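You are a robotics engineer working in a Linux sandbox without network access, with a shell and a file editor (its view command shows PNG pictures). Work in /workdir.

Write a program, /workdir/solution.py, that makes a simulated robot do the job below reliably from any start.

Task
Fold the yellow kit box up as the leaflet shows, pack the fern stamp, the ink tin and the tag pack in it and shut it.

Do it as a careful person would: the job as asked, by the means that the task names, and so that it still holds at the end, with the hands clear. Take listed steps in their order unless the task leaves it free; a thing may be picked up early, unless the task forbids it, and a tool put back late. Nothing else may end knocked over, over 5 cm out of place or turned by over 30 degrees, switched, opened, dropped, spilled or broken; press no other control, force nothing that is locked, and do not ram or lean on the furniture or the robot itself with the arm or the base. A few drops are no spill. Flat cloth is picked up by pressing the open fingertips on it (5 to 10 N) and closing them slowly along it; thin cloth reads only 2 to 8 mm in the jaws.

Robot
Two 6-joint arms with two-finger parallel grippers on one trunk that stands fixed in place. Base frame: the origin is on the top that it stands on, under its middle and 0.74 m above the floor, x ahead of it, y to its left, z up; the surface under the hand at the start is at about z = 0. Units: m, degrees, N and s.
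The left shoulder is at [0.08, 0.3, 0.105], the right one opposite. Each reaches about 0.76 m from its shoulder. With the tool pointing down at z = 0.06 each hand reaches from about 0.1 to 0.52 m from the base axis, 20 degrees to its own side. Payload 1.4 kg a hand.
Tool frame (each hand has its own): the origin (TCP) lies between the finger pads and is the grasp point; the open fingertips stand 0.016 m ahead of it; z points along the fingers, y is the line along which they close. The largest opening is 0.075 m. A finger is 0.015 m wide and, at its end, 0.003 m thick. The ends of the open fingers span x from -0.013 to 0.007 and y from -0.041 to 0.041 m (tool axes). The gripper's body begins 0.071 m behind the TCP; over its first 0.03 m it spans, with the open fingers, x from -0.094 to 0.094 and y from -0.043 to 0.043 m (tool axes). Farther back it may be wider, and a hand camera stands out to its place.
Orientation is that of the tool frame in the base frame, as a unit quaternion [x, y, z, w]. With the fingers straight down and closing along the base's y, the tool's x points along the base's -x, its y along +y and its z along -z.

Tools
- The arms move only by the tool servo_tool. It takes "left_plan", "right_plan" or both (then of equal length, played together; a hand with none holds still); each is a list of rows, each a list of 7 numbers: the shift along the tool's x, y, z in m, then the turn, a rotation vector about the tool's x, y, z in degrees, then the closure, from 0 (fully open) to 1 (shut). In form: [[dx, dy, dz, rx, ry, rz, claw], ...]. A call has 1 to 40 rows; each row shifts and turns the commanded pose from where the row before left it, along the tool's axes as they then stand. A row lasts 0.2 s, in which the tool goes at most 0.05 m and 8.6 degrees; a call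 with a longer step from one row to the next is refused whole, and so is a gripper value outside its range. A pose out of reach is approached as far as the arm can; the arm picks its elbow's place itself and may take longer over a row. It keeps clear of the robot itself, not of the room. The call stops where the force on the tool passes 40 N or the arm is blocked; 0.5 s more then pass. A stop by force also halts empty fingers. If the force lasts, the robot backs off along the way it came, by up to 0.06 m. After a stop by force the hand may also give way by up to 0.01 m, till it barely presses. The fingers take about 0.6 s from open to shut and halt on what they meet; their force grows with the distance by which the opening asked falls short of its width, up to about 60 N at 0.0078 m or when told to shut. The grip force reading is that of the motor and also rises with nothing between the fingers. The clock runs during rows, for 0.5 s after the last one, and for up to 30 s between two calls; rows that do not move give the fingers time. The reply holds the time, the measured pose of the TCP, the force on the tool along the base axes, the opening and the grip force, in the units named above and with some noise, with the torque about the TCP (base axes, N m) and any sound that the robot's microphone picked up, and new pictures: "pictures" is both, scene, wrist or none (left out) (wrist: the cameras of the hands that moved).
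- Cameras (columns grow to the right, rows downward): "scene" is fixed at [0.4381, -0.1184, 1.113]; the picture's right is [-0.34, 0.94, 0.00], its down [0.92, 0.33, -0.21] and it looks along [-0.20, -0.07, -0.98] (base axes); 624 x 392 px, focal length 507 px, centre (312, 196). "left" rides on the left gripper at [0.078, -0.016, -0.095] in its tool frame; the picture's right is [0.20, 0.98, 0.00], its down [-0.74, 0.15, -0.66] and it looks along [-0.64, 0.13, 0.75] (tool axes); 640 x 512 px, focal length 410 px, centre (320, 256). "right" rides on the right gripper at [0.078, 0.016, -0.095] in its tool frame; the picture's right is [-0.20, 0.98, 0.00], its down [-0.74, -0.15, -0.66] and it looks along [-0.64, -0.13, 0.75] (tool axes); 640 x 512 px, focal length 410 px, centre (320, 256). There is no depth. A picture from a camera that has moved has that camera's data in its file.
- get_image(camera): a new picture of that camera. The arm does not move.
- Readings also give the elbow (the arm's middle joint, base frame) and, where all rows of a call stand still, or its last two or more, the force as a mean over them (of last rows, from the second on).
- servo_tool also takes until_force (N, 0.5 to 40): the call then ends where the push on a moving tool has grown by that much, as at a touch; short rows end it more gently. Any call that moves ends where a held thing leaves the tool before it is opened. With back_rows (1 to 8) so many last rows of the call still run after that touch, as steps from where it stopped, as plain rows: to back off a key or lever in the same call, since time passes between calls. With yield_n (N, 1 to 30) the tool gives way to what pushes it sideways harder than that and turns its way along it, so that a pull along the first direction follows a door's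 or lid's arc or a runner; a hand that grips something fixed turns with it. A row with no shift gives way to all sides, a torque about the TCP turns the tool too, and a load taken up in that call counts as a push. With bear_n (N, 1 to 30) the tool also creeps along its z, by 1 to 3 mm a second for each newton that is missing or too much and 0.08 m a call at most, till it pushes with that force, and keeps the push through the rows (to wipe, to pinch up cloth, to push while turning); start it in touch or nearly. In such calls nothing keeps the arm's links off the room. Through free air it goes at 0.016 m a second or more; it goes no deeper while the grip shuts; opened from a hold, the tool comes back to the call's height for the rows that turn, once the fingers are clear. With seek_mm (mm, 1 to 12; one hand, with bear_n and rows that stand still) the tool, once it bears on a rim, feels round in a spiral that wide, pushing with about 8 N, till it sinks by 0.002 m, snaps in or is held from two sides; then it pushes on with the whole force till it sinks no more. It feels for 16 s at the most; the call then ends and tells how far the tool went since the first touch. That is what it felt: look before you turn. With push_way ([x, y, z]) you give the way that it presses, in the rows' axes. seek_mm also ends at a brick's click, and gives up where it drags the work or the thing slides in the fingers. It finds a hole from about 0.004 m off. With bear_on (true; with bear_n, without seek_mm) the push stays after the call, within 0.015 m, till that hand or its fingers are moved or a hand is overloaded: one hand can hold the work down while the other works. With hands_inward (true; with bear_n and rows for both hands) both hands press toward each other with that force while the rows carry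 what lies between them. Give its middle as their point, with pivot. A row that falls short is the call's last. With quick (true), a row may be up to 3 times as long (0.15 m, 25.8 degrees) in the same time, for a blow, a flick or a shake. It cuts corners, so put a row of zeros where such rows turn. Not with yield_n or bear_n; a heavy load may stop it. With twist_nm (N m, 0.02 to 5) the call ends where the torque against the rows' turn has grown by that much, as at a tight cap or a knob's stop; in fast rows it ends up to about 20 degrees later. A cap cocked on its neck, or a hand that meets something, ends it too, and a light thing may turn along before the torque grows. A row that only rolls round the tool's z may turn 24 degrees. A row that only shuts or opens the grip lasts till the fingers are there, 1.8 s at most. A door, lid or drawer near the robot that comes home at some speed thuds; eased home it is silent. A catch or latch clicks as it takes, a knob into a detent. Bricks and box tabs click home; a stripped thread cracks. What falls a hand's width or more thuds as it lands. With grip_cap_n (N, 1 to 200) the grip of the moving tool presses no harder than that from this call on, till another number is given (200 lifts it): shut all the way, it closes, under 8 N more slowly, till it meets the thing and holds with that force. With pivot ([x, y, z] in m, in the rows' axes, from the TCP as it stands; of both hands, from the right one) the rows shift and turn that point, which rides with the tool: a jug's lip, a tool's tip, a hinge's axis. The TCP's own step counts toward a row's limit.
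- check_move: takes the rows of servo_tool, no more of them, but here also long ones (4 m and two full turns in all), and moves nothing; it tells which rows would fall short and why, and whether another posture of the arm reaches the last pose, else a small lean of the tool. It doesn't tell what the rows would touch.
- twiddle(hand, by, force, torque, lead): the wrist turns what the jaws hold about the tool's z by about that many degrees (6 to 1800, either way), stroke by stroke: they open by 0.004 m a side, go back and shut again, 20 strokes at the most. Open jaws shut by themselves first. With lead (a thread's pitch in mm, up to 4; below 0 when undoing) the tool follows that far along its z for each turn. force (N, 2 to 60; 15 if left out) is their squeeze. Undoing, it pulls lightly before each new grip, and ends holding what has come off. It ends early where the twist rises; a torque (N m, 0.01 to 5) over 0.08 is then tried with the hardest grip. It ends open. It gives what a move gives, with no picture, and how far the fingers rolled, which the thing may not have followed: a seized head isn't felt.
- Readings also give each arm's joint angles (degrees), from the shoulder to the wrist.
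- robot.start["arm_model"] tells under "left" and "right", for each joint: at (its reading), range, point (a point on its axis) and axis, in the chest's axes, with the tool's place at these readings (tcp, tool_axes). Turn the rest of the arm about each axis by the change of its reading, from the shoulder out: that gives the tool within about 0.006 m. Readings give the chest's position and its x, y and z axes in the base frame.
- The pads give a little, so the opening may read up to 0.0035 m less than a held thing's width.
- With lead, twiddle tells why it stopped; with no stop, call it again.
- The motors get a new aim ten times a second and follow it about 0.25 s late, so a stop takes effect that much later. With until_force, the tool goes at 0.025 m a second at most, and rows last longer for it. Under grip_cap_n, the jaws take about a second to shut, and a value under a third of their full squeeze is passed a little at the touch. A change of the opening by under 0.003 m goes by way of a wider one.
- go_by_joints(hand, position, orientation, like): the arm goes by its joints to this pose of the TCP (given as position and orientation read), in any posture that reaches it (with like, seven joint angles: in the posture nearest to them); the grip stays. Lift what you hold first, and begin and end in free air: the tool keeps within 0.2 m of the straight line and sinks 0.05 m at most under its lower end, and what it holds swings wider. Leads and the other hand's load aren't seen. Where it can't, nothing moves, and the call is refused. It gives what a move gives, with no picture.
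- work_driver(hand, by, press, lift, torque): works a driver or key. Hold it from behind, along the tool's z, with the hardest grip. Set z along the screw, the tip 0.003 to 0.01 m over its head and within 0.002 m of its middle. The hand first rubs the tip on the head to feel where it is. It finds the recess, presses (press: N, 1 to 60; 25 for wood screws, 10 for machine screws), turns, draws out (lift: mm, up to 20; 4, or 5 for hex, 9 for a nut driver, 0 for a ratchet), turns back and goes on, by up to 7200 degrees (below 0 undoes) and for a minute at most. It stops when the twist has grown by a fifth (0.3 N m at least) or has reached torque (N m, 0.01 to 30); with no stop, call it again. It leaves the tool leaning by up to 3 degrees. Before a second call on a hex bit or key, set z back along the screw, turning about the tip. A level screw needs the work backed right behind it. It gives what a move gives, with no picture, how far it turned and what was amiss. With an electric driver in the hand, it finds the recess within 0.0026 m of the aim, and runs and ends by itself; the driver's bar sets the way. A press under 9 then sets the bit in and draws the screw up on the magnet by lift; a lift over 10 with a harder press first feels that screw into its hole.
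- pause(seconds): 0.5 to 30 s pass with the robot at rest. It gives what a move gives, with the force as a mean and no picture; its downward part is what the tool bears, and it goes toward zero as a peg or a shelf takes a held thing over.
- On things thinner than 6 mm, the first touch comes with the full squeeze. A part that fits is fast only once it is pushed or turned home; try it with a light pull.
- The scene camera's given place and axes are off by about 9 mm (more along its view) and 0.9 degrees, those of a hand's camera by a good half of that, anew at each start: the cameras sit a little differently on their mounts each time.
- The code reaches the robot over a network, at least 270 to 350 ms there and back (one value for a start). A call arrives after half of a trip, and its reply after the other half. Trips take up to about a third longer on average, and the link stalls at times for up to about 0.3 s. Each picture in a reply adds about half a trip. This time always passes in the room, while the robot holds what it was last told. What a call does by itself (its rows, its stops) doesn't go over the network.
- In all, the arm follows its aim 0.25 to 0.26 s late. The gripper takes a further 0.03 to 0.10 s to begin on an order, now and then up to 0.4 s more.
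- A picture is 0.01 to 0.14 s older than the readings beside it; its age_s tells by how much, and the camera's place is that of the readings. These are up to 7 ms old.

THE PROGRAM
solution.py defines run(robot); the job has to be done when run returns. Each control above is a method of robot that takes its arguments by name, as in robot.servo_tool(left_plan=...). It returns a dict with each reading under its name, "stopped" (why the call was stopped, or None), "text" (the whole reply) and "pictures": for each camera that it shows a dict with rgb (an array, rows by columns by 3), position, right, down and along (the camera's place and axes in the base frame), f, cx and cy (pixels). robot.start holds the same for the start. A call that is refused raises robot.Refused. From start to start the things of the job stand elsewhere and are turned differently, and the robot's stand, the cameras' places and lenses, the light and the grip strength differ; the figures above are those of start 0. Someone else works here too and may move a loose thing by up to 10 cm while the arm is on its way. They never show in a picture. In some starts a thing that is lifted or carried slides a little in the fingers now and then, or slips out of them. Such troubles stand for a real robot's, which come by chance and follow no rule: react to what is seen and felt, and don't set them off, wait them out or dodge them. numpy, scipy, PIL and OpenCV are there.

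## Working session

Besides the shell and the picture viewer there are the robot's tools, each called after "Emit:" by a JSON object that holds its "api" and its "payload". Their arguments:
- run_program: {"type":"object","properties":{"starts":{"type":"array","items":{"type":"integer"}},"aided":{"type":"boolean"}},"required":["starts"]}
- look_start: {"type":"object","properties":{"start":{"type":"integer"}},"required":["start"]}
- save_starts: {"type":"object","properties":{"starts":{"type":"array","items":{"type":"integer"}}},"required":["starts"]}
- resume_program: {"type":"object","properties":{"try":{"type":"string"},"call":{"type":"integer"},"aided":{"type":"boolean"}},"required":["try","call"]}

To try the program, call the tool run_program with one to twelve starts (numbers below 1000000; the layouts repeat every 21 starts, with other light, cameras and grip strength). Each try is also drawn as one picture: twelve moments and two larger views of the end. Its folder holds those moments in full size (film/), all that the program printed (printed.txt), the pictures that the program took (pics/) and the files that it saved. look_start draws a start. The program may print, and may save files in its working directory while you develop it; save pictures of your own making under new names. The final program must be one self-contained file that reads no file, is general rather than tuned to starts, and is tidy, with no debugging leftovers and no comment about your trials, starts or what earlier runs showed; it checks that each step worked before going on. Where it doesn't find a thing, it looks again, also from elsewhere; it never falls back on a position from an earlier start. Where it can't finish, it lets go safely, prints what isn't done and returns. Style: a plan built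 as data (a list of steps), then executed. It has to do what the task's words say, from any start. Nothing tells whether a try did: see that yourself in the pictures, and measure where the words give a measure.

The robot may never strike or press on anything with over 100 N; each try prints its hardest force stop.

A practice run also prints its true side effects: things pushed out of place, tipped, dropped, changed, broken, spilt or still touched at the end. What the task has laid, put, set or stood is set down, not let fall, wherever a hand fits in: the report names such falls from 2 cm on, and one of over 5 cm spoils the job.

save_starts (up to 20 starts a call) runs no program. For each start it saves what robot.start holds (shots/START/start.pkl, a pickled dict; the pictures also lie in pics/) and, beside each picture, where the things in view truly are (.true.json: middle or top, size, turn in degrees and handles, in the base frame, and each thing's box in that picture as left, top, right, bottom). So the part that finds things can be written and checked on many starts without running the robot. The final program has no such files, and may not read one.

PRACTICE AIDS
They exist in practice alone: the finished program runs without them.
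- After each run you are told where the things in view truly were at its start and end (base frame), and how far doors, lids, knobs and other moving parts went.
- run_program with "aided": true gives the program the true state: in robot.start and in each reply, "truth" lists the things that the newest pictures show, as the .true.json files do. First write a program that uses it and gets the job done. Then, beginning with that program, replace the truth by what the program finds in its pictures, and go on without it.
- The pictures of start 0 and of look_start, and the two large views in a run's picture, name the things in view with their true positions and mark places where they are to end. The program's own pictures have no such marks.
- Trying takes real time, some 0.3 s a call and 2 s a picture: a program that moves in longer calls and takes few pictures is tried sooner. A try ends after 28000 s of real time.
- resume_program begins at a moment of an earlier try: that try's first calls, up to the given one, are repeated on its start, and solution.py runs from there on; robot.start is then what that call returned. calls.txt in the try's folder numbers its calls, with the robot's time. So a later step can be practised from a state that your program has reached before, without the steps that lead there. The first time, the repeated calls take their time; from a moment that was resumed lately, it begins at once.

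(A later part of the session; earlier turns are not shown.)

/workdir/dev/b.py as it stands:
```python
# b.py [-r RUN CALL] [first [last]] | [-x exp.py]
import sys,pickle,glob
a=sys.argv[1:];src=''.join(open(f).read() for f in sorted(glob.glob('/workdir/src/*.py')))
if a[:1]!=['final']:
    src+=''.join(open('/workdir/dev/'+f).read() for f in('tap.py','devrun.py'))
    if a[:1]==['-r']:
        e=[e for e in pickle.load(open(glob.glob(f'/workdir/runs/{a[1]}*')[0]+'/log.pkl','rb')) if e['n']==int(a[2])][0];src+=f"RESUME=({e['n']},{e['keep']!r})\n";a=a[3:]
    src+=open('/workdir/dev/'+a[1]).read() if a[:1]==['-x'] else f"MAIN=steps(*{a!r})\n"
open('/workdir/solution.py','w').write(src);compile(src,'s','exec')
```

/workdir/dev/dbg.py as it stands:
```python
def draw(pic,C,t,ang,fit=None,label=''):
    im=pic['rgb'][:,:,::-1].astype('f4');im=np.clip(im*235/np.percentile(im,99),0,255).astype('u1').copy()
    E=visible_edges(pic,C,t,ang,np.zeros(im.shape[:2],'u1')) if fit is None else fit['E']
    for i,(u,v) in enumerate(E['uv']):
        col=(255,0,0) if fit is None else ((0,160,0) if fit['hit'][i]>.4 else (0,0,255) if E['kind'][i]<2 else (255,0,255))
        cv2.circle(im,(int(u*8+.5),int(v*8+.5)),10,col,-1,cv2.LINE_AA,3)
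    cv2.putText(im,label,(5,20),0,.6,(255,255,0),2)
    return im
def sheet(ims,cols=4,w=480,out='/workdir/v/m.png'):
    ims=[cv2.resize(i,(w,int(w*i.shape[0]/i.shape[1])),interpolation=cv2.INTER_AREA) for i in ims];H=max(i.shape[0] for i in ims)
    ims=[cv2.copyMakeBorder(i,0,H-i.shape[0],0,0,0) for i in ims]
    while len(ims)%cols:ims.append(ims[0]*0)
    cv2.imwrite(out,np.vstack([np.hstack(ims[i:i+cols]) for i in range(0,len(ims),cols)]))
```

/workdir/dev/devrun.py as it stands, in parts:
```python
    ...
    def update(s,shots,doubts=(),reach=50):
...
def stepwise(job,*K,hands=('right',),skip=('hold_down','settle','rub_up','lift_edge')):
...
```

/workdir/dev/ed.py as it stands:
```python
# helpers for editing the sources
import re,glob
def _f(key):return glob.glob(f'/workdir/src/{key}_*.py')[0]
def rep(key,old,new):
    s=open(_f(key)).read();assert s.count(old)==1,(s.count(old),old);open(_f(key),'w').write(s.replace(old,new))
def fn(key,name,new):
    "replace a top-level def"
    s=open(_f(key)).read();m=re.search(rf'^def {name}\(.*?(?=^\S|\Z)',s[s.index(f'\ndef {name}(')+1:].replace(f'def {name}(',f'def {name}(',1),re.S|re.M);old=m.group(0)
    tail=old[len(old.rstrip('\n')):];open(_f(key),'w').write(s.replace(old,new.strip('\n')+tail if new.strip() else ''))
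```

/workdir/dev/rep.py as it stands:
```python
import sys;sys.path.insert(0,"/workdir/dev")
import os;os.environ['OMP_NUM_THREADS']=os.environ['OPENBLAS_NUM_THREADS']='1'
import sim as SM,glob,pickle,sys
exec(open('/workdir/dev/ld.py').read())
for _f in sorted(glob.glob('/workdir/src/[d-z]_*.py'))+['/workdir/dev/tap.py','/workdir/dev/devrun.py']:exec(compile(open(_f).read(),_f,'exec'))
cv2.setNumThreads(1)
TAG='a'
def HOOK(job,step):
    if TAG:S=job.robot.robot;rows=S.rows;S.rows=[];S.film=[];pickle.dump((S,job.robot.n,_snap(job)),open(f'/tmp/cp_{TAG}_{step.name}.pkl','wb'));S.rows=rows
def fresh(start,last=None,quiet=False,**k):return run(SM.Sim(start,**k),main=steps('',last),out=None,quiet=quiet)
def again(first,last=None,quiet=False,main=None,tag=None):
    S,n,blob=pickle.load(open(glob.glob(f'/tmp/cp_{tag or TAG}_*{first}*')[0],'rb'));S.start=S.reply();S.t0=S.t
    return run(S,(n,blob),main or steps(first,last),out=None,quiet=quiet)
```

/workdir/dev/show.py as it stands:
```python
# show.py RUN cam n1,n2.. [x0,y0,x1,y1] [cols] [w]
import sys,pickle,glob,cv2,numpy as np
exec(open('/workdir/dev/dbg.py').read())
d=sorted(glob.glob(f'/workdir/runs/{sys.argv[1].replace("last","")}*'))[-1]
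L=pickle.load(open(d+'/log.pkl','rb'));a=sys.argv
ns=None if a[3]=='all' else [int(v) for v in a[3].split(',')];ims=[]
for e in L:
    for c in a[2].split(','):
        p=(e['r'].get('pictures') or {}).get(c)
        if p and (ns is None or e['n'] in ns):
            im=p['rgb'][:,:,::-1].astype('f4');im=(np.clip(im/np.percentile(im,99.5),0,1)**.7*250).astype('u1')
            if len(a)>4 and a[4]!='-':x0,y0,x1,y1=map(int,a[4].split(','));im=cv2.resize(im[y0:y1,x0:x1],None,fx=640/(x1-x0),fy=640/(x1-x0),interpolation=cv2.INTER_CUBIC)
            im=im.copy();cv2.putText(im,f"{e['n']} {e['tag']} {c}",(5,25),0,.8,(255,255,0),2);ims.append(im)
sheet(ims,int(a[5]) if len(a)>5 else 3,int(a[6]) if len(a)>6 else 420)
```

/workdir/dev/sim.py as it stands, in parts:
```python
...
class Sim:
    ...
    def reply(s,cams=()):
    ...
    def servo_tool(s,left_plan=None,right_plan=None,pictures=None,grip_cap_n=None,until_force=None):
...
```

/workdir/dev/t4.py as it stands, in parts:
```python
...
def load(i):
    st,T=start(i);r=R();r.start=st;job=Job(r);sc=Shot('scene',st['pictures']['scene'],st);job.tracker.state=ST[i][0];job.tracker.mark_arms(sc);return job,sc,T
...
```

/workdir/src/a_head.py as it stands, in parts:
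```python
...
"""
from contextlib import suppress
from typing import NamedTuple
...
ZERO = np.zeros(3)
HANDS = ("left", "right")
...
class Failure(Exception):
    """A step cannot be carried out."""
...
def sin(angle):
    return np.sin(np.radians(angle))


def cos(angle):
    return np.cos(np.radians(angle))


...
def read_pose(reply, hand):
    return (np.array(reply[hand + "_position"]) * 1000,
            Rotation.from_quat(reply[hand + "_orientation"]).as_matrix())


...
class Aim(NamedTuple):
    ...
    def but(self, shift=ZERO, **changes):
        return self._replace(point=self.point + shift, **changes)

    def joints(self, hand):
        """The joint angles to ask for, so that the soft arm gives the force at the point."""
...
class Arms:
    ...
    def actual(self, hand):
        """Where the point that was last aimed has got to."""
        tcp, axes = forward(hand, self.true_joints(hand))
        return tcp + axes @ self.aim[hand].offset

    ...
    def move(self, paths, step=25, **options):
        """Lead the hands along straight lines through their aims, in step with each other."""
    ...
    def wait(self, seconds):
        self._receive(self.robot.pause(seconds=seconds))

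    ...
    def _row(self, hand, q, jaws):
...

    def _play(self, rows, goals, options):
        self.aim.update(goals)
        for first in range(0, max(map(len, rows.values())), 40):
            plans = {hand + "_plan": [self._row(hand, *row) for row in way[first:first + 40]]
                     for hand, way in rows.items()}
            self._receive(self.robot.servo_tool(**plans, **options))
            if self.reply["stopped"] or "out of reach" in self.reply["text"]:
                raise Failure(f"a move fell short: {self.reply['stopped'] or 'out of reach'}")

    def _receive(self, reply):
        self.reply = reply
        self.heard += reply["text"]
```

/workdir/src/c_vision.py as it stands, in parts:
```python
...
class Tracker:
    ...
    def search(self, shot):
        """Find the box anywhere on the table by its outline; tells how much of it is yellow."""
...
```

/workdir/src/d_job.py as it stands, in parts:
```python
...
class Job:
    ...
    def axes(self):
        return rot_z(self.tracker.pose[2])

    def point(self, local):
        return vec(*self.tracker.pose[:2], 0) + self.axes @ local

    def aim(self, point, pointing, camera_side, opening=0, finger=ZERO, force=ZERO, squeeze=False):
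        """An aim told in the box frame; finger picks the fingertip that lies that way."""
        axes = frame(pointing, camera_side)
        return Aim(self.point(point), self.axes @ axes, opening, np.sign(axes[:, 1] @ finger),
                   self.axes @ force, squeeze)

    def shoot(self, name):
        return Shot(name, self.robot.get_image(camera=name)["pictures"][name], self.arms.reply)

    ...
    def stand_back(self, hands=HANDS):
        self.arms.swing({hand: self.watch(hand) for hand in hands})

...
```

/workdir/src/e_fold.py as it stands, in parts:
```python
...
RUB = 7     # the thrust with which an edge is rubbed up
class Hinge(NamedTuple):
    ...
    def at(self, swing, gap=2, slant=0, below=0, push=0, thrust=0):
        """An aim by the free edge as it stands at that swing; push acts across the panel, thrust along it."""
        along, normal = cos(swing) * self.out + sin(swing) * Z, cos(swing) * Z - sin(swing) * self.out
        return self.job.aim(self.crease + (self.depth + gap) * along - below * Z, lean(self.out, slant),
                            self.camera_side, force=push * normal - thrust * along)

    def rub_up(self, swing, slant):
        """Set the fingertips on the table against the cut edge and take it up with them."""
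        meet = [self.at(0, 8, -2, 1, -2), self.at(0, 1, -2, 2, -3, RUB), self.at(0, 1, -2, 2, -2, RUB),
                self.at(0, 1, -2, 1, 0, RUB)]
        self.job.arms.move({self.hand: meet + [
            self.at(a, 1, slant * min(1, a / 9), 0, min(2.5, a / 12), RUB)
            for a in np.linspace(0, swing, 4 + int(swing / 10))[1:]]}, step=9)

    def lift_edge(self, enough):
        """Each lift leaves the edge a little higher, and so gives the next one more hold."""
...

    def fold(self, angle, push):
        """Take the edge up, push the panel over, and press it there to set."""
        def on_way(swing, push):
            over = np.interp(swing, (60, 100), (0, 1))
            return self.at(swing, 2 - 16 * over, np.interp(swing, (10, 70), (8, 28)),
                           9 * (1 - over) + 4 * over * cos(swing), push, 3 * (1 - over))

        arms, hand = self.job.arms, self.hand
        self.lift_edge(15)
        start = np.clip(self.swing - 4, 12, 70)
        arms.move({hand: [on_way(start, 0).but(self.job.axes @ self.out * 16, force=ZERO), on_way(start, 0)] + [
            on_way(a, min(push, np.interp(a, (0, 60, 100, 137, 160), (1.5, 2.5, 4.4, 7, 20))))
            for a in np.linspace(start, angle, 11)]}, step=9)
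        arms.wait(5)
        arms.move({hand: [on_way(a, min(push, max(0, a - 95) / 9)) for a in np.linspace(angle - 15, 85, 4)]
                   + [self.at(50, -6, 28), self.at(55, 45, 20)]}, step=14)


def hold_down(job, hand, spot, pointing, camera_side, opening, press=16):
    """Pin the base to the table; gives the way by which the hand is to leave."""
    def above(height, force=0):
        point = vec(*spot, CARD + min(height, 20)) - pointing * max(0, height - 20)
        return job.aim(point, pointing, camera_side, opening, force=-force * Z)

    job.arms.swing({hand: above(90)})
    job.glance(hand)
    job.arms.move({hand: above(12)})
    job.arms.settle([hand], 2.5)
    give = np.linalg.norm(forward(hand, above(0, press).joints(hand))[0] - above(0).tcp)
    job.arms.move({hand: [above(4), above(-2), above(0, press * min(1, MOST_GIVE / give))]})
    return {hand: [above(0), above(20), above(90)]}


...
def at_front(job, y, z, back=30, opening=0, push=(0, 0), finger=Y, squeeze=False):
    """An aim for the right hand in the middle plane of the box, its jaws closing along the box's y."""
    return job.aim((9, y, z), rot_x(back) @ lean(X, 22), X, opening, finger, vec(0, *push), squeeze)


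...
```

```bash
cd /workdir; sed -n '/roll the front/,$p' runs/051_start7/out.txt | grep -v see1 | cut -c1-150 | sed -n 5,16p; sed -n 5,12p runs/051_start7/out.txt | cut -c1-120; echo; sed -n 4,30p runs/051_start8/out.txt | cut -c1-150; echo;  sed -n 2,24p runs/051_start1/out.txt | cut -c1-120
```

```text
#308 t643  act 3.9,-46.3,72.5 lag -1,-4,-0 z -21,23 F 1,-1,0 w51.7 g0 box 336,-64,-88 FW=84.6 WT=70.1 IW=3.0 RS=82.8 LFE=96.3 RFE=94.9
#309 t644  act 4.0,-40.2,61.6 lag -1,-3,-2 z -22,20 F 2,-1,2 w51.9 g0 box 336,-64,-88 FW=88.4 WT=78.1 IW=5.2 RS=86.1 LFE=101.2 RFE=99.7
#310 t646  act 3.2,-43.2,44.5 lag -0,-0,1 z -22,16 F 0,-1,3 w51.9 g1 box 336,-64,-88 FW=86.4 WT=95.0 IW=11.5 RS=90.9 LFE=94.3 RFE=94.0
#311 t648  act 2.8,-45.5,36.4 lag 0,-3,-3 z -22,14 F 0,-1,6 w48.1 g1 box 336,-64,-88 FW=87.5 WT=94.6 IW=22.1 RS=91.6 LFE=93.9 RFE=93.7
#312 t649  act 1.8,-55.6,25.3 lag 1,-3,-2 z -22,10 F -0,0,3 w37.4 g1 box 336,-64,-88 FW=88.0 WT=92.5 IW=46.4 RS=91.6 LFE=91.3 RFE=91.3
#313 t651  act 3.3,-86.4,17.5 lag -0,-0,-1 z -22,5 F -0,-2,2 w23.2 g2 box 336,-64,-88 FW=88.7 WT=98.1 IW=58.4 RS=91.5 LFE=89.6 RFE=89.6
#314 t652  act 3.0,-83.8,18.1 lag -0,-3,-2 z -22,3 F 1,-3,3 w21.3 g15 box 336,-64,-88 FW=88.7 WT=97.3 IW=61.5 RS=91.5 LFE=89.6 RFE=89.6
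#315 t654  act 3.4,-82.0,18.8 lag -0,-5,-4 z -22,1 F 1,-3,3 w21.1 g25 box 336,-64,-88 FW=88.7 WT=96.9 IW=62.0 RS=91.5 LFE=89.6 RFE=89.6
#316 t655  act 3.1,-80.7,18.6 lag -0,-6,-7 z -22,1 F 2,-3,9 w21.1 g24 box 336,-64,-88 FW=88.7 WT=96.2 IW=63.0 RS=91.5 LFE=89.6 RFE=89.6
#317 t656  act 3.0,-80.7,18.2 lag 0,-6,-13 z -22,1 F 3,-3,15 w20.9 g24 box 336,-64,-88 FW=88.7 WT=95.7 IW=63.7 RS=91.5 LFE=89.6 RFE=89.6
#318 roll_over t660  IW=66 WT=94  
#319 t662  act 1.4,-56.2,18.4 lag 2,-8,-6 z -23,2 F 1,0,0 w30.8 g0 box 336,-64,-88 FW=88.3 WT=94.0 IW=55.0 RS=91.5 LFE=89.5 RFE=89.6
== @21 fold the right side up
   @24 see1 0.94 -12.1,-0.2,0.3
   @29 see1 0.94 -11.1,4.2,0.0
#31 rub_up t58 rF-1,0,0 w0  box=262,-111,2,32,0  stopped in row 3 (right hand): the force on the tool passed its limit a
fold the right side up: a move fell short: stopped in row 3 (right hand): the force on the tool passed its limit at 40 N
   @40 see3 0.94 -9.1,2.2,-0.1
   @43 see1 0.95 -10.4,0.0,-0.0
   @48 see1 0.94 -8.9,3.8,0.1

   @19 see3 0.85 -3.4,-1.1,0.2
== @21 fold the right side up
   @24 see1 0.92 -4.0,-3.0,0.4
   @28 see1 0.70 -5.9,-2.9,-0.6
#30 rub_up t60 rF8,0,-1 w0  BW=1 RS=4  
#31 lift_edge t62 rF0,-1,0 w0  RS=1  
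#32 rub_up t67 rF7,-1,0 w0  box=201,-106,1,-2,0 RS=38  
#34 lift_edge t72 rF-1,-1,-1 w0  RS=17  
   @35 see1 0.69 -5.4,-3.5,-0.3 RS~17
#37 fold t81 rF7,2,17 w0  RBE=-17 RFE=-17 RS=143  
#38 fold t87  RBE=-35 RFE=-35 RS=148  
#39 fold t90 rF2,1,1 w0  RBE=-15 RFE=-15 RS=86  
#40 fold_side t93 lF0,2,0 w0  L=1  
   @46 see3 0.89 -4.3,-0.1,-0.9 RS~87 RFE~-16 RBE~-16
== @46 turn the box to face the robot
   @49 see1 0.83 -4.3,-1.4,-0.6
#51 slide t115 rF0,0,0 w2  box=204,-107,2,-2,0 RS=90  
#52 slide t124 rF1,1,0 w2  box=332,-134,28,-57,9 BW=-12 FW=2 IW=1 LFE=2 L=-10 RS=77 WT=1  
#53 slide t128 rF-1,-1,0 w2  box=329,-78,7,-90,1 BW=-11 FW=1 RS=90  
#54 slide t131 rF1,1,0 w44  box=410,-68,30,-96,43 BW=-8 FW=0 RS=86  
#55 stand_back t134 lF0,0,0 w0 rF0,0,0 w3  box=299,129,-738,-139,0   heard: thud, thud
   @59 see3 0.01 21.0,152.0,49.0 BW~0(-8) L~0(-12) RS~87
   @59 see3 0.00 82.0,159.0,-23.0 BW~0(-8) L~0(-12) RS~87
turn the box to face the robot: the box cannot be made out
   @68 see3 0.00 82.0,159.0,-23.0 BW~0(-8) L~0(-12) RS~87
   @68 see3 0.00 -158.0,-132.0,-164.0 BW~0(-8) L~0(-12) RS~87
turn the box to face the robot: the right hand cannot reach [189. 431. 110.]

   @3 see1 0.84 2.0,21.7,-0.1
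   @10 see3 0.95 8.0,-1.5,-0.1
   @19 see3 0.81 11.8,-2.2,0.3
== @21 fold the right side up
   @24 see1 0.88 10.4,-4.0,0.7
#26 hold_down t51 lF0,0,22 w0  box=242,-122,2,-1,0  
   @28 see1 0.84 8.9,-2.1,0.8
#30 rub_up t57 rF7,0,1 w0  RS=2  
#32 rub_up t64 rF9,-1,0 w0  RS=34  
#34 lift_edge t69 rF-1,-1,0 w0  RS=15  
   @35 see1 0.84 9.2,-3.6,0.2 RS~15
#37 fold t78 rF13,-5,13 w0  box=237,-121,1,-1,0 RS=12  
#39 fold t87 rF-1,-1,0 w0  RS=21  
   @46 see3 0.86 11.1,-2.6,0.4 RS~19(21) RFE~-0 RBE~0
   @49 see1 0.92 9.5,-4.4,0.3
#52 hold_down t111 lF0,1,24 w0  box=238,-123,1,-1,0  
   @54 see1 0.85 10.0,-1.1,0.5
#56 fold t120 rF11,0,14 w0  RS=84  
#58 fold t130 rF-2,0,-1 w0  RS=48  
   @65 see3 0.81 12.4,-2.6,0.5 RS~61(48) RFE~-7(-0) RBE~-7(0)
NOT DONE fold the right side up
== @65 end t=138.7
```

View /workdir/runs/051_start8/film.png

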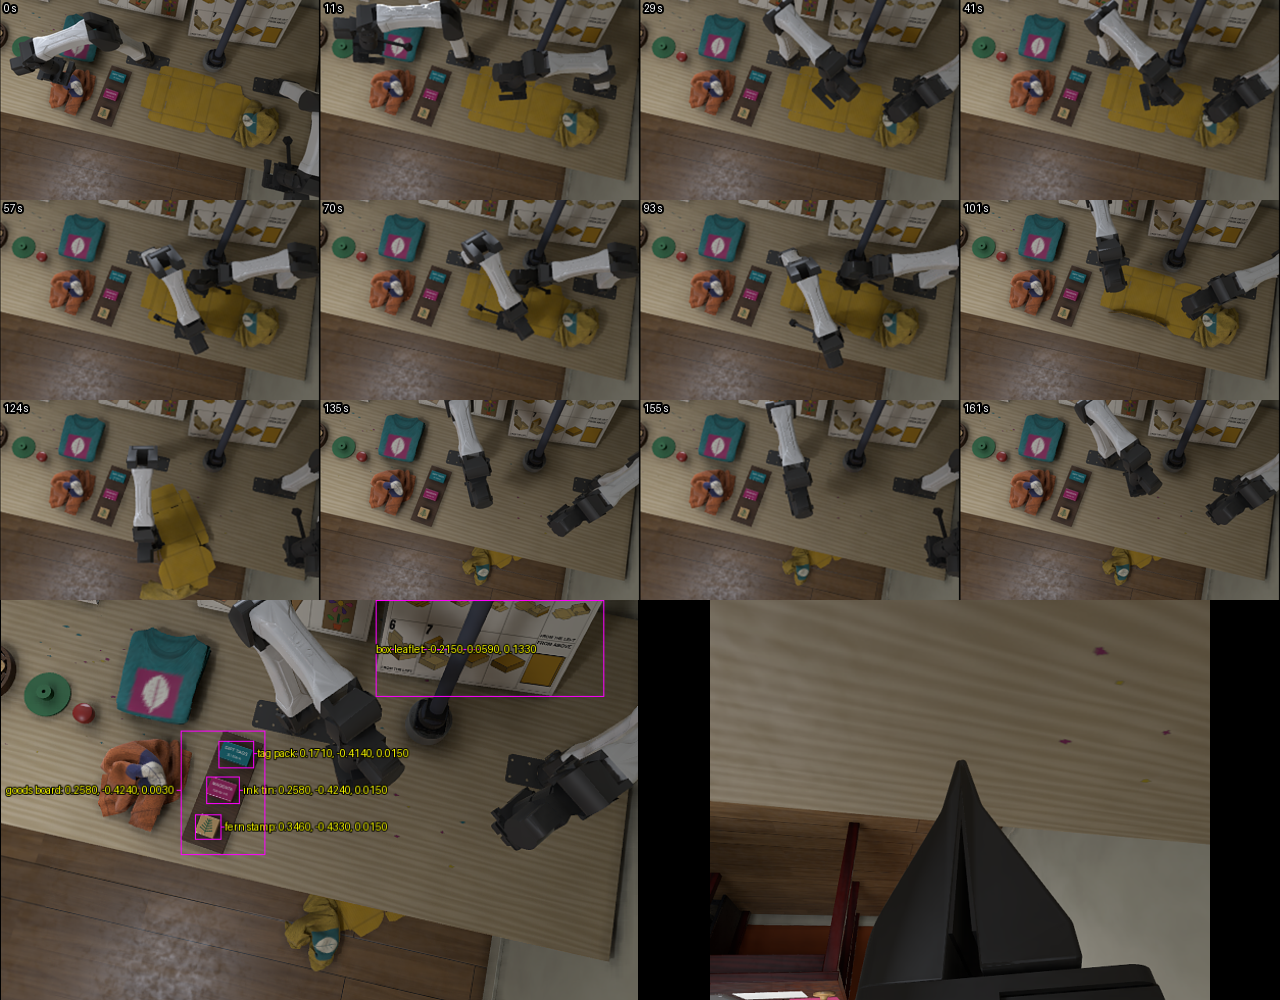

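```bash
cd /workdir; cat dev/lg.py | head -20; python3 dev/lg.py 051_start1 26 38 RS; python3 dev/lg.py 051_start1 55 57 RS; echo; python3 dev/lg.py 051_start12 26 38 RS; echo; python3 dev/lg.py 051_start7 30 31 RS;  python3 dev/show.py 051_start8 left all - 3 420
```

```text
# lg.py RUN a b [keys]: per call readings, in the estimated box frame
exec(open('/workdir/dev/rep.py').read().replace('import sim as SM,','import '))
d=sorted(glob.glob(f'/workdir/runs/{sys.argv[1].replace("last","")}*'))[-1]
L=pickle.load(open(d+'/log.pkl','rb'));f=lambda v,n=0:','.join(f'{a:.{n}f}' for a in np.round(v,n)+0)
for e in L:
    if int(sys.argv[2])<=e['n']<=int(sys.argv[3]) and 'left_position' in e['r']:
        j=_restore(e['keep'],None);A=j.arms;A.reply=e['r'];o=f"#{e['n']} {e['tag']}";B=j.axes;O=j.point(ZERO)
        for h in HANDS:
            if f' {h[0]}F' in e['line']:o+=f" |{h[0]} aim {f((A.aim[h].point-O)@B)} act {f((A.actual(h)-O)@B,1)} z {f((forward(h,A.true_joints(h))[1][:,2]@B*57.3)[:2])} F {f(A.force(h)@B)} w{A.opening(h):.1f} g{e['r'][h+'_grip_force']:.0f}"
        print(o,f(e['T']['box'][[0,1,3]]) if 'box' in e['T'] else '',*[f'{k}={e["T"].get(k,0):.0f}' for k in sys.argv[4:]])
#26 hold_down |l aim -34,48,3 act -38.5,55.3,-0.9 z 4,-25 F -2,0,24 w0.0 g43 163,-112,-1 RS=0
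#27 lift_edge |r aim 145,0,70 act 144.4,-0.2,69.5 z -1,0 F 1,1,1 w0.0 g45 163,-112,-1 RS=0
#29 lift_edge |r aim 145,0,10 act 143.7,0.5,10.3 z 0,0 F 1,0,0 w0.0 g46 163,-112,-1 RS=0
#30 rub_up |r aim 135,0,7 act 132.9,1.4,4.4 z 4,0 F 8,0,0 w0.0 g45 163,-112,-1 RS=6
#31 lift_edge |r aim 147,0,8 act 146.0,0.9,8.6 z 2,0 F -1,-2,0 w0.0 g46 163,-112,-1 RS=1
#32 rub_up |r aim 121,0,35 act 120.9,0.7,30.8 z 9,0 F 7,-1,0 w0.0 g45 162,-113,-1 RS=41
#33 lift_edge 162,-113,-1 RS=42
#34 lift_edge |r aim 145,0,70 act 144.1,0.0,70.0 z 0,0 F -1,0,0 w0.0 g45 162,-113,-1 RS=19
#36 lift_edge |r aim 145,0,10 act 143.5,-0.1,9.8 z 0,0 F 0,0,2 w0.0 g46 162,-113,-1 RS=19
#37 fold |r aim 56,0,17 act 58.8,-0.1,18.5 z -26,-1 F 8,1,18 w0.0 g46 162,-113,-1 RS=144
#38 fold 162,-113,-1 RS=157
#55 stand_back |l aim -200,-60,150 act -199.4,-60.5,148.4 z 8,9 F -1,-1,1 w0.0 g43 |r aim 140,-100,150 act 141.3,-100.8,151.0 z -5,11 F 1,0,0 w4.4 g0 329,-82,-90 RS=88
#56 inspect 329,-82,-90 RS=88

#26 hold_down |l aim -34,48,3 act -38.5,55.3,-0.9 z 4,-25 F -2,0,24 w0.0 g43 163,-112,-1 RS=0
#27 lift_edge |r aim 145,0,70 act 144.4,-0.2,69.5 z -1,0 F 1,1,1 w0.0 g45 163,-112,-1 RS=0
#29 lift_edge |r aim 145,0,10 act 143.7,0.5,10.3 z 0,0 F 1,0,0 w0.0 g46 163,-112,-1 RS=0
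#30 rub_up |r aim 135,0,7 act 132.9,1.4,4.4 z 4,0 F 8,0,0 w0.0 g45 163,-112,-1 RS=6
#31 lift_edge |r aim 147,0,8 act 146.0,0.9,8.6 z 2,0 F -1,-2,0 w0.0 g46 163,-112,-1 RS=1
#32 rub_up |r aim 121,0,35 act 120.9,0.7,30.8 z 9,0 F 7,-1,0 w0.0 g45 162,-113,-1 RS=41
#33 lift_edge 162,-113,-1 RS=42
#34 lift_edge |r aim 145,0,70 act 144.1,0.0,70.0 z 0,0 F -1,0,0 w0.0 g45 162,-113,-1 RS=19
#36 lift_edge |r aim 145,0,10 act 143.5,-0.1,9.8 z 0,0 F 0,0,2 w0.0 g46 162,-113,-1 RS=19
#37 fold |r aim 56,0,17 act 58.8,-0.1,18.5 z -26,-1 F 8,1,18 w0.0 g46 162,-113,-1 RS=144
#38 fold 162,-113,-1 RS=157

#30 lift_edge |r aim 145,0,10 act 144.5,0.1,11.0 z 0,0 F 0,0,0 w0.0 g34 264,-110,32 RS=0
#31 rub_up |r aim 135,0,7 act 142.4,-0.3,2.1 z 0,0 F -1,0,0 w0.0 g0 262,-111,32 RS=-0
```

View /workdir/v/m.png

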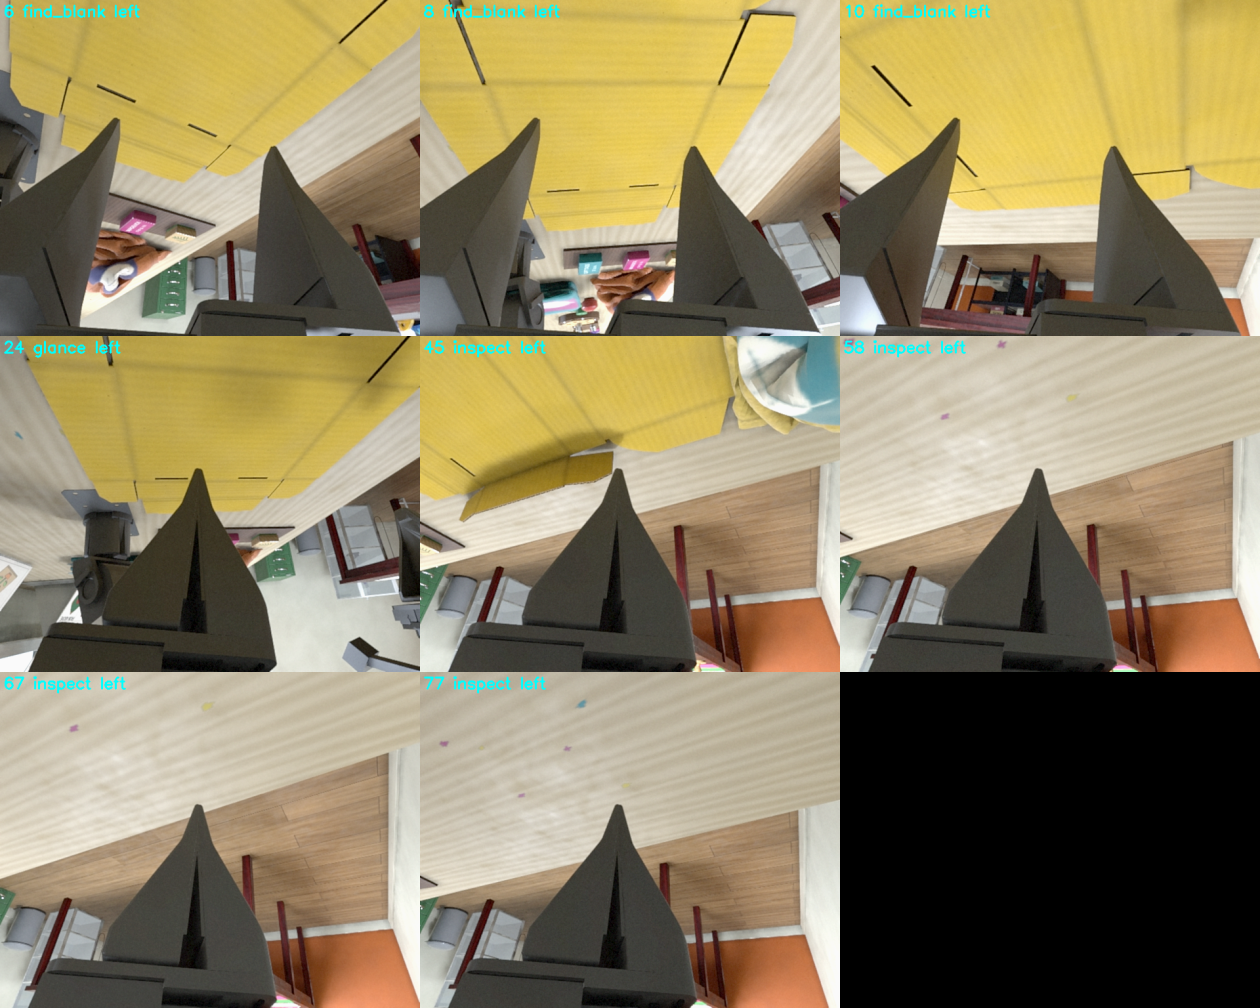

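```bash
cd /workdir; grep -n "glob.glob(f" dev/*.py | grep runs | cut -c1-140 | head; sed -i "s#sorted(glob.glob(f'/workdir/runs/{sys.argv\[1\].replace(\"last\",\"\")}\*'))\[-1\]#(glob.glob('/workdir/runs/'+sys.argv[1]) or sorted(glob.glob(f'/workdir/runs/{sys.argv[1].replace(\"last\",\"\")}*')))[-1]#" dev/*.py; sed -i "s#glob.glob(f'/workdir/runs/{a\[1\]}\*')\[0\]#sorted(glob.glob(f'/workdir/runs/{a[1]}*'))[0]#" dev/b.py;  python3 dev/lg.py 051_start1 26 38 RS; python3 dev/lg.py 051_start1 55 57 RS; python3 - <<'E'
import pickle
L=pickle.load(open('/workdir/runs/051_start12/log.pkl','rb'))
for e in L:
    if e['n'] in(243,244):print(e['r']['left_contact_force'],e['r']['stopped'])
L=pickle.load(open('/workdir/runs/051_start7/log.pkl','rb'))
for e in L:
    if e['n'] in(30,31):print(e['r']['left_contact_force'],e['r']['stopped'])
E
```

```text
dev/b.py:7:        e=[e for e in pickle.load(open(glob.glob(f'/workdir/runs/{a[1]}*')[0]+'/log.pkl','rb')) if e['n']==int(a[2])][0];src+=f"R
dev/lg.py:3:d=sorted(glob.glob(f'/workdir/runs/{sys.argv[1].replace("last","")}*'))[-1]
dev/refit.py:3:    d=sorted(glob.glob(f'/workdir/runs/{run}*'))[-1];return {e['n']:e for e in pickle.load(open(d+'/log.pkl','rb'))},pickle.l
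dev/ru.py:4:  L=pickle.load(open(sorted(glob.glob(f'/workdir/runs/{r}*'))[-1]+'/log.pkl','rb'));o='';print(r)
dev/show.py:4:d=sorted(glob.glob(f'/workdir/runs/{sys.argv[1].replace("last","")}*'))[-1]
dev/tx.py:2:for d in sorted(glob.glob(f'/workdir/runs/{sys.argv[1]}*')):
#26 hold_down |l aim -34,48,3 act -36.3,53.7,-1.3 z 13,-28 F 0,0,22 w0.0 g39 242,-122,-1 RS=0
#27 lift_edge |r aim 145,0,70 act 143.1,-0.9,66.9 z -1,0 F 2,1,0 w0.0 g44 242,-122,-1 RS=0
#29 lift_edge |r aim 145,0,10 act 143.2,-0.1,10.4 z 0,0 F 1,1,1 w0.0 g44 242,-122,-1 RS=0
#30 rub_up |r aim 135,0,7 act 133.6,-0.3,2.4 z 4,0 F 7,0,1 w0.0 g44 242,-122,-1 RS=2
#31 lift_edge |r aim 147,0,8 act 146.0,1.1,11.0 z 2,0 F -1,0,0 w0.0 g44 242,-122,-1 RS=2
#32 rub_up |r aim 121,0,35 act 124.6,-2.0,27.2 z 9,0 F 9,-1,0 w0.0 g44 241,-122,-1 RS=34
#33 lift_edge 241,-122,-1 RS=35
#34 lift_edge |r aim 145,0,70 act 143.9,-1.2,68.4 z 0,0 F -1,-1,0 w0.0 g44 241,-122,-1 RS=15
#36 lift_edge |r aim 145,0,10 act 143.3,-0.8,9.3 z 0,0 F 1,1,0 w0.0 g43 241,-122,-1 RS=15
#37 fold |r aim 56,0,17 act 122.8,1.3,0.8 z -13,1 F 13,-5,13 w0.0 g44 237,-121,-1 RS=12
#38 fold 237,-121,-1 RS=12
#55 lift_edge |r aim 145,0,10 act 144.9,-0.9,10.3 z 0,0 F 0,1,0 w0.0 g43 238,-123,-1 RS=21
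#56 fold |r aim 56,0,17 act 84.3,9.3,1.6 z -22,2 F 11,0,14 w0.0 g44 238,-123,-1 RS=84
#57 fold 238,-123,-1 RS=84
[-0.9, -0.4, 20.2] None
[0.4, 1.1, -0.6] stopped in row 3 (right hand): the held thing left the tool; the commanded pose is now the measured one
[-2.2, 1.5, 21.8] None
[0.2, 1.2, 2.4] stopped in row 3 (right hand): the force on the tool passed its limit at 40 N (the readings are from after the stop); the commanded pose is now the measured one
```

```bash
cd /workdir; python3 - <<'E'
import pickle
L=pickle.load(open('/workdir/runs/051_start1/log.pkl','rb'))
for e in L:
    if e['n'] in(36,37,56):print(e['r']['text'][:900] if e['n']==37 else (e['r']['t'],e['r']['left_contact_force'],e['r']['left_position']))
E
ls runs/051_start1/film; python3 dev/show.py 051_start1 right 35,46,54,65 - 2 560
```

```text
(71.4, [-0.9, 0.9, 22.9], [0.2085, -0.0567, 0.0123])
t: 77.6
left_position: [0.2054, -0.0563, 0.0124]
left_orientation: [0.688, 0.675, -0.093, 0.25]
left_contact_force: [-2.1, 1.8, 24.3]
left_wrist_torque: [-0.1, -0.02, -0.03]
left_width: 0.0
left_grip_force: 38.8
left_joint angles: [71.3, 12.4, 0.0, 120.8, 15.9, 92.7, -20.5]
left_elbow: [0.0848, 0.227, 0.3631]
right_position: [0.3652, -0.1338, 0.0187]
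right_orientation: [-0.676, 0.723, 0.11, -0.095]
right_contact_force: [12.8, -5.2, 13.3]
right_wrist_torque: [-0.01, -0.09, -0.12]
right_width: 0.0
right_grip_force: 44.0
right_joint angles: [30.0, 38.3, 0.0, 79.6, 75.8, 80.3, -57.4]
right_elbow: [0.219, -0.2079, 0.312]
right joints allow a turn about the tool's z of: [180.0, -60.0]
chest position: [0.0001, 0.0001, 0.1049]
chest axes: [[1.0, 0.0, 0.0003], [0.0, 1.0, -0.0001], [-0.0003, 0.0001, 1.0]]
(120.0, [0.1, 1.3, 22.4], [0.2053, -0.0596, 0.0126])
00_0s.png
01_10s.png
02_28s.png
03_39s.png
04_52s.png
05_64s.png
06_83s.png
07_95s.png
08_103s.png
09_120s.png
10_137s.png
11_140s.png
```

View /workdir/v/m.png

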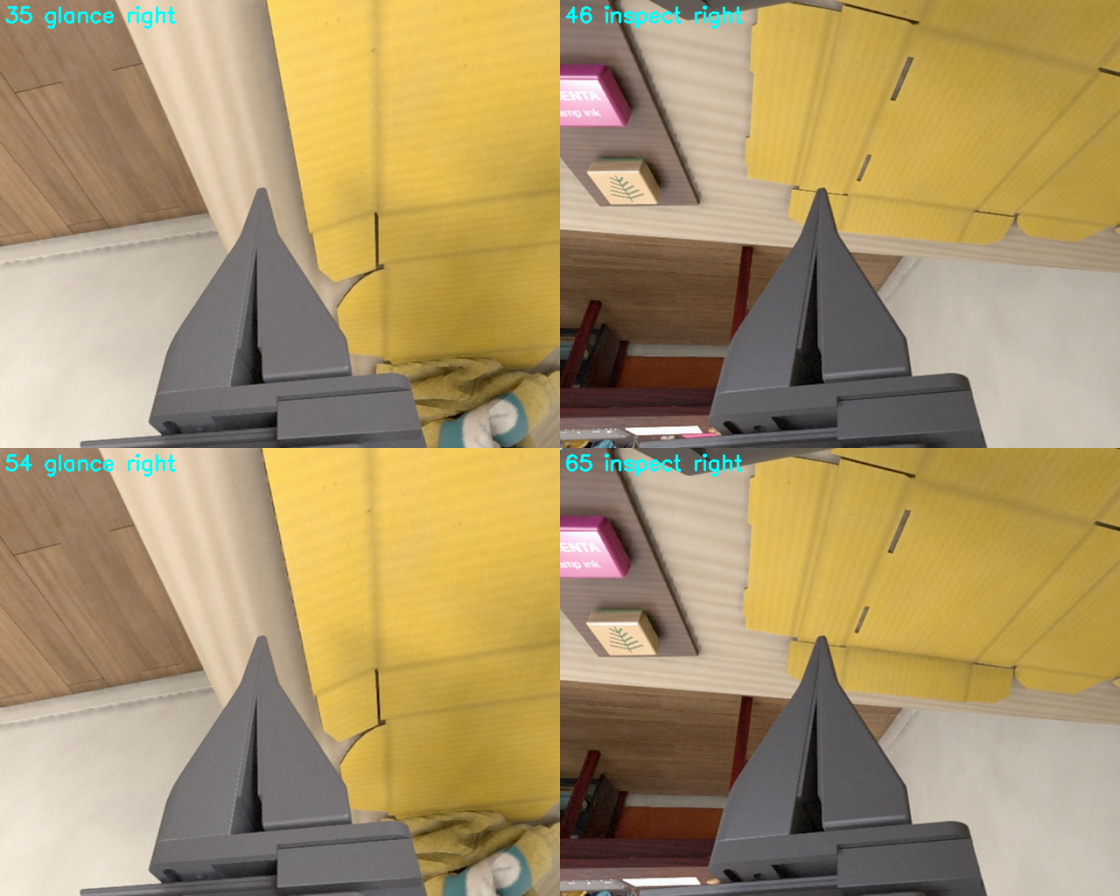

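```bash
cd /workdir; cat > /tmp/e.py <<'E'
import sys;sys.path.insert(0,'/workdir/dev')
from ed import *
s=open('/workdir/src/a_head.py').read()
old=s[s.index('    def _play('):s.index('    def _receive')]
rep('a',old,'''    def _play(self, rows, goals, options):
        self.aim.update(goals)
        while count := len(next(iter(rows.values()))):
            plans = {hand + "_plan": [self._row(hand, *row) for row in way[:40]] for hand, way in rows.items()}
            self._receive(self.robot.servo_tool(**plans, **options))
            stop = self.reply["stopped"] or ""
            slipped = re.search(r"row (\\d+).*left the tool", stop)
            if (stop and not slipped) or "out of reach" in self.reply["text"]:
                raise Failure(f"a move fell short: {stop or 'out of reach'}")
            for hand in HANDS if slipped else ():       # card that gives way in the jaws halts both arms
                self.command[hand] = read_pose(self.reply, hand)
                rows.setdefault(hand, [(self.joints[hand], self.jaws[hand])] * count)
            played = min(int(slipped[1]), max(1, count - 3)) if slipped else 40
            rows = {hand: way[played:] for hand, way in rows.items()}

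''')
rep('a','from contextlib','import re\nfrom contextlib')
s=open('/workdir/src/e_fold.py').read()
old=s[s.index('    def fold(self, angle, push):'):s.index('def hold_down')]
rep('e',old,'''    def fold(self, angle, press):
        """Take the edge up, push the panel over, and press it there to set."""
        def on_way(swing, share=1, rise=0):
            over = np.interp(swing, (60, 110), (0, 1))
            push = min(press, np.interp(swing, (0, 60, 100, 137, 160), (1.5, 3, 4.4, 7, 20)))
            return self.at(swing, 2 - 15 * over, np.interp(swing, (10, 70), (8, 28)),
                           (8 - rise) * (1 - over) + 4 * over * cos(swing), share * push, 3 * (1 - over))

        job, arms, hand = self.job, self.job.arms, self.hand
        self.lift_edge(15)
        start = np.clip(self.swing - 4, 12, 55)
        arms.move({hand: [on_way(start, 0).but(job.axes @ self.out * 16, force=ZERO), on_way(start, 0)]
                   + [on_way(a) for a in np.linspace(start, 55, 4)]}, step=8)
        lag = np.clip(arms.aim[hand].point[2] - arms.actual(hand)[2], -3, 10)
        arms.move({hand: [on_way(a, rise=lag) for a in np.linspace(55, 125, 7)]}, step=8)
        if (arms.actual(hand) - job.point(self.crease)) @ job.axes @ self.out > 0:
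            raise Failure("the panel does not go over")
        arms.move({hand: [on_way(a) for a in np.linspace(135, angle, 3)]}, step=9)
        arms.wait(5)
        arms.move({hand: [on_way(a, max(0, a - 95) / (angle - 85)) for a in np.linspace(angle - 15, 85, 4)]
                   + [self.at(50, -6, 28), self.at(55, 45, 20)]}, step=14)


''')
rep('e','''        meet = [self.at(0, 8, -2, 1, -2), ''','''        meet = [self.at(0, 9, -2, below) for below in (-6, -3, -1)]
        meet += [self.at(0, 8, -2, 1, -1), ''')
rep('e','''RUB),
                self.at(0, 1, -2, 1, 0, RUB)]''','''RUB),
                 self.at(0, 1, -2, 1, 0, RUB)]''')
E
python3 /tmp/e.py
cat > dev/e10.py <<'E'
def MAIN(job):
    arms,hand=job.arms,'right'
    stepwise(job,'FW','WT','IW')
    def astride(height, opening, back=0, squeeze=False,z=0):
        return at_front(job, -82, height, back, opening, (0, z), -Y, squeeze)
    arms.move({hand: [astride(17, 27, 0,z=-2), astride(15, 27, -8,z=-2)]}, step=6,grip_cap_n=200)
    for i in range(3):
        arms.move({hand: [astride(14, 14-2*i, -8,squeeze=True)] * 4}, step=8)
    job.shoot('right')
    arms.move({hand: [astride(14, 9.5, 0,squeeze=True)] * 3}, step=8)
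    arms.move({hand: [astride(10, 9.5, 0,squeeze=True)] * 3}, step=8)
    arms.move({hand: [at_front(job, -58, 12, 0, 31)] * 3 + [at_front(job, -62, 100, 4, 31)]})
    job.shoot('right')
E
python3 dev/b.py -r 051_start7 312 -x e10.py
```

```text
(no output)
```

Emit:
{"api": "resume_program", "payload": {"try": "051_start7", "call": 312, "aided": true}}

```text
start 7: the program ran to its end; ended at 665 s after 11 calls; force stops 1, the hardest at 40 N; side effects: kit box is still touched; picture: runs/052_start7/film.png
truly, at the start (base frame, m): yellow kit box middle [0.264, -0.109, 0.002], turned 32.0 degrees; fern stamp middle [0.378, -0.389, 0.015], turned 90.0 degrees; yellow kit box inside top [0.263, -0.108, 0.003], turned 32.0 degrees; ink tin middle [0.29, -0.39, 0.015], turned 90.0 degrees; tag pack middle [0.202, -0.39, 0.015], turned 90.0 degrees; yellow kit box inner wall middle [0.346, -0.241, 0.002], turned to 0.0 degrees (shut 90.0, open 0.0); yellow t-shirt middle [0.3, 0.234, 0.032], its own corners (two of the hem, then the upper outer ends) [[0.332, 0.212, 0.001], [0.332, 0.232, 0.003], [0.284, 0.324, 0.001], [0.364, 0.172, 0.006]], the middle of its top edge [0.189, 0.2, 0.004], 21% lying open; yellow kit box wall top middle [0.332, -0.218, 0.002], turned to -0.0 degrees (shut 90.0, open 0.0); yellow kit box front wall middle [0.317, -0.195, 0.002], turned to -0.0 degrees (shut 90.0, open 0.0); goods board middle [0.29, -0.39, 0.003], turned 90.0 degrees; yellow kit box right front ear middle [0.412, -0.138, 0.002], turned to -0.0 degrees (shut 90.0, open 0.0); yellow kit box left front ear middle [0.224, -0.255, 0.002], turned to -0.0 degrees (shut 90.0, open 0.0); yellow kit box right lid wing middle [0.243, 0.113, 0.002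], turned to 0.0 degrees (shut 90.0, open 0.0); yellow kit box right side middle [0.357, -0.051, 0.002], turned to 0.0 degrees (shut 90.0, open 0.0); yellow kit box left side middle [0.17, -0.168, 0.002], turned to 0.0 degrees (shut 90.0, open 0.0); yellow kit box right back ear middle [0.304, 0.034, 0.002], turned to 0.0 degrees (shut 90.0, open 0.0)
truly, at the end (base frame, m): yellow kit box middle [0.338, -0.064, 0.002], turned -88.0 degrees; fern stamp middle [0.378, -0.389, 0.015], turned 90.0 degrees; yellow kit box inside top [0.339, -0.064, 0.003], turned -88.0 degrees; ink tin middle [0.29, -0.39, 0.015], turned 90.0 degrees; tag pack middle [0.202, -0.39, 0.015], turned 90.0 degrees; yellow kit box left back ear middle [0.408, -0.002, 0.026], turned to 90.7 degrees (shut 90.0, open 0.0); yellow kit box left side middle [0.334, 0.023, 0.026], turned to 89.2 degrees (shut 90.0, open 0.0); yellow kit box inner wall middle [0.257, -0.067, 0.049], turned to 63.9 degrees (shut 90.0, open 0.0); yellow kit box wall top middle [0.233, -0.068, 0.043], turned to 56.0 degrees (shut 90.0, open 0.0); yellow kit box back wall middle [0.438, -0.061, 0.002], turned to 0.5 degrees (shut 90.0, open 0.0); yellow kit box front wall middle [0.246, -0.067, 0.021], turned to 52.1 degrees (shut 90.0, open 0.0); yellow kit box right back ear middle [0.414, -0.121, 0.025], turned to 88.5 degrees (shut 90.0, open 0.0); yellow kit box right side middle [0.341, -0.15, 0.026], turned to 90.4 degrees (shut 90.0, open 0.0); yellow kit box lid middle [0.534, -0.057, 0.001], turned to -1.0 degrees (shut 90.0, open 0.0); yellow kit box left lid wing middle [0.533, 0.043, 0.001], turned to 0.1 degrees (shut 90.0, open 0.0); yellow kit box right lid wing middle [0.54, -0.157, 0.001], turned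 to 0.1 degrees (shut 90.0, open 0.0)
truly, parts that move: yellow kit box inner wall turns from 90 (shut) to 0 (open) degrees: 0 at the start, -0.4 to 112.7 on the way, 63.9 at the end; yellow kit box wall top turns from 90 (shut) to 0 (open) degrees: -0 at the start, -0 to 102.3 on the way, 56 at the end; yellow kit box front wall turns from 90 (shut) to 0 (open) degrees: -0 at the start, -0 to 90.9 on the way, 52.1 at the end; yellow kit box right front ear turns from 90 (shut) to 0 (open) degrees: -0 at the start, -68.8 to 152.5 on the way, 88.9 at the end; yellow kit box left front ear turns from 90 (shut) to 0 (open) degrees: -0 at the start, -50.2 to 150.3 on the way, 87.4 at the end; yellow kit box right lid wing turns from 90 (shut) to 0 (open) degrees: 0 at the start, 0 to 0.1 on the way, 0.1 at the end; yellow kit box right side turns from 90 (shut) to 0 (open) degrees: 0 at the start, 0 to 158.1 on the way, 90.4 at the end; yellow kit box left side turns from 90 (shut) to 0 (open) degrees: 0 at the start, 0 to 152.7 on the way, 89.2 at the end
```

```bash
cd /workdir; ./o
```

```text
runs/052_start7
#313 t651  act 3.4,-86.7,16.8 lag -0,-2,0 z -22,0 F 1,-2,3 w27.0 g2 box 336,-64,-88 FW=88.7 WT=98.0 IW=55.6
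#314 t652  act 3.6,-88.7,17.0 lag -1,0,-2 z -22,-8 F 0,-3,4 w27.9 g8 box 336,-64,-88 FW=90.3 WT=92.6 IW=65.8
#315 t655  act 4.0,-89.0,18.2 lag -1,-1,-4 z -22,-7 F 1,-4,5 w10.6 g44 box 337,-64,-88 FW=90.6 WT=68.4 IW=111.6
#316 t656  act 3.9,-87.9,18.0 lag -1,-2,-4 z -22,-7 F 1,-5,4 w10.4 g44 box 337,-64,-88 FW=90.6 WT=68.3 IW=111.7
#317 t658  act 3.9,-86.9,17.9 lag -1,-3,-4 z -22,-7 F 1,-4,4 w10.4 g43 box 337,-64,-88 FW=90.6 WT=68.1 IW=111.9
#319 t660  act 2.7,-86.7,16.5 lag 0,-3,-2 z -22,-0 F 1,0,4 w8.6 g34 box 337,-64,-88 FW=90.1 WT=67.3 IW=112.7
#320 t662  act 2.7,-86.8,16.0 lag 0,-3,-6 z -22,-0 F 2,2,9 w8.6 g34 box 337,-64,-88 FW=90.1 WT=67.3 IW=112.7
#321 t663  act 3.7,-61.5,11.4 lag -1,-4,1 z -22,0 F 1,0,0 w30.8 g0 box 337,-64,-88 FW=88.1 WT=71.7 IW=89.0
#322 t665  act 3.0,-67.8,98.1 lag -0,-3,2 z -22,3 F -0,0,0 w30.6 g0 box 338,-64,-88 FW=52.1 WT=56.0 IW=63.9
== @323 end t=664.7
```

```bash
cd /workdir; cat > dev/e10.py <<'E'
def MAIN(job):
    arms,hand=job.arms,'right'
    stepwise(job,'FW','WT','IW')
    def astride(height, opening, back=0, squeeze=False,z=0):
        return at_front(job, -82, height, back, opening, (0, z), -Y, squeeze)
    arms.move({hand: [astride(17, 27, 0,z=-2), astride(15, 27, -4,z=-2)]}, step=6,grip_cap_n=200)
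    arms.move({hand: [astride(14, 11, -4,squeeze=True)] * 6}, step=8)
    a=arms.aim['left'].but(force=ZERO);arms.move({'left':[a,a.but(20*Z),a.but(20*Z-70*a.axes[:,2])]});job.stand_back(['left'])
    for b in(-4,-10,-16,-22,-27):
        arms.move({hand: [at_front(job,-72,16,b,9.5*cos(b)-30*sin(b),(0,-8),squeeze=True)] * 2}, step=8,grip_cap_n=20)
    job.shoot('left')
    arms.move({hand: [at_front(job, -72, 16, 0, 9.5,squeeze=True)]+[at_front(job, -60, 16, 0, 31)] * 3 + [at_front(job, -62, 100, 4, 31)]})
    job.shoot('right')
E
python3 dev/b.py -r 051_start7 312 -x e10.py
```

```text
(no output)
```

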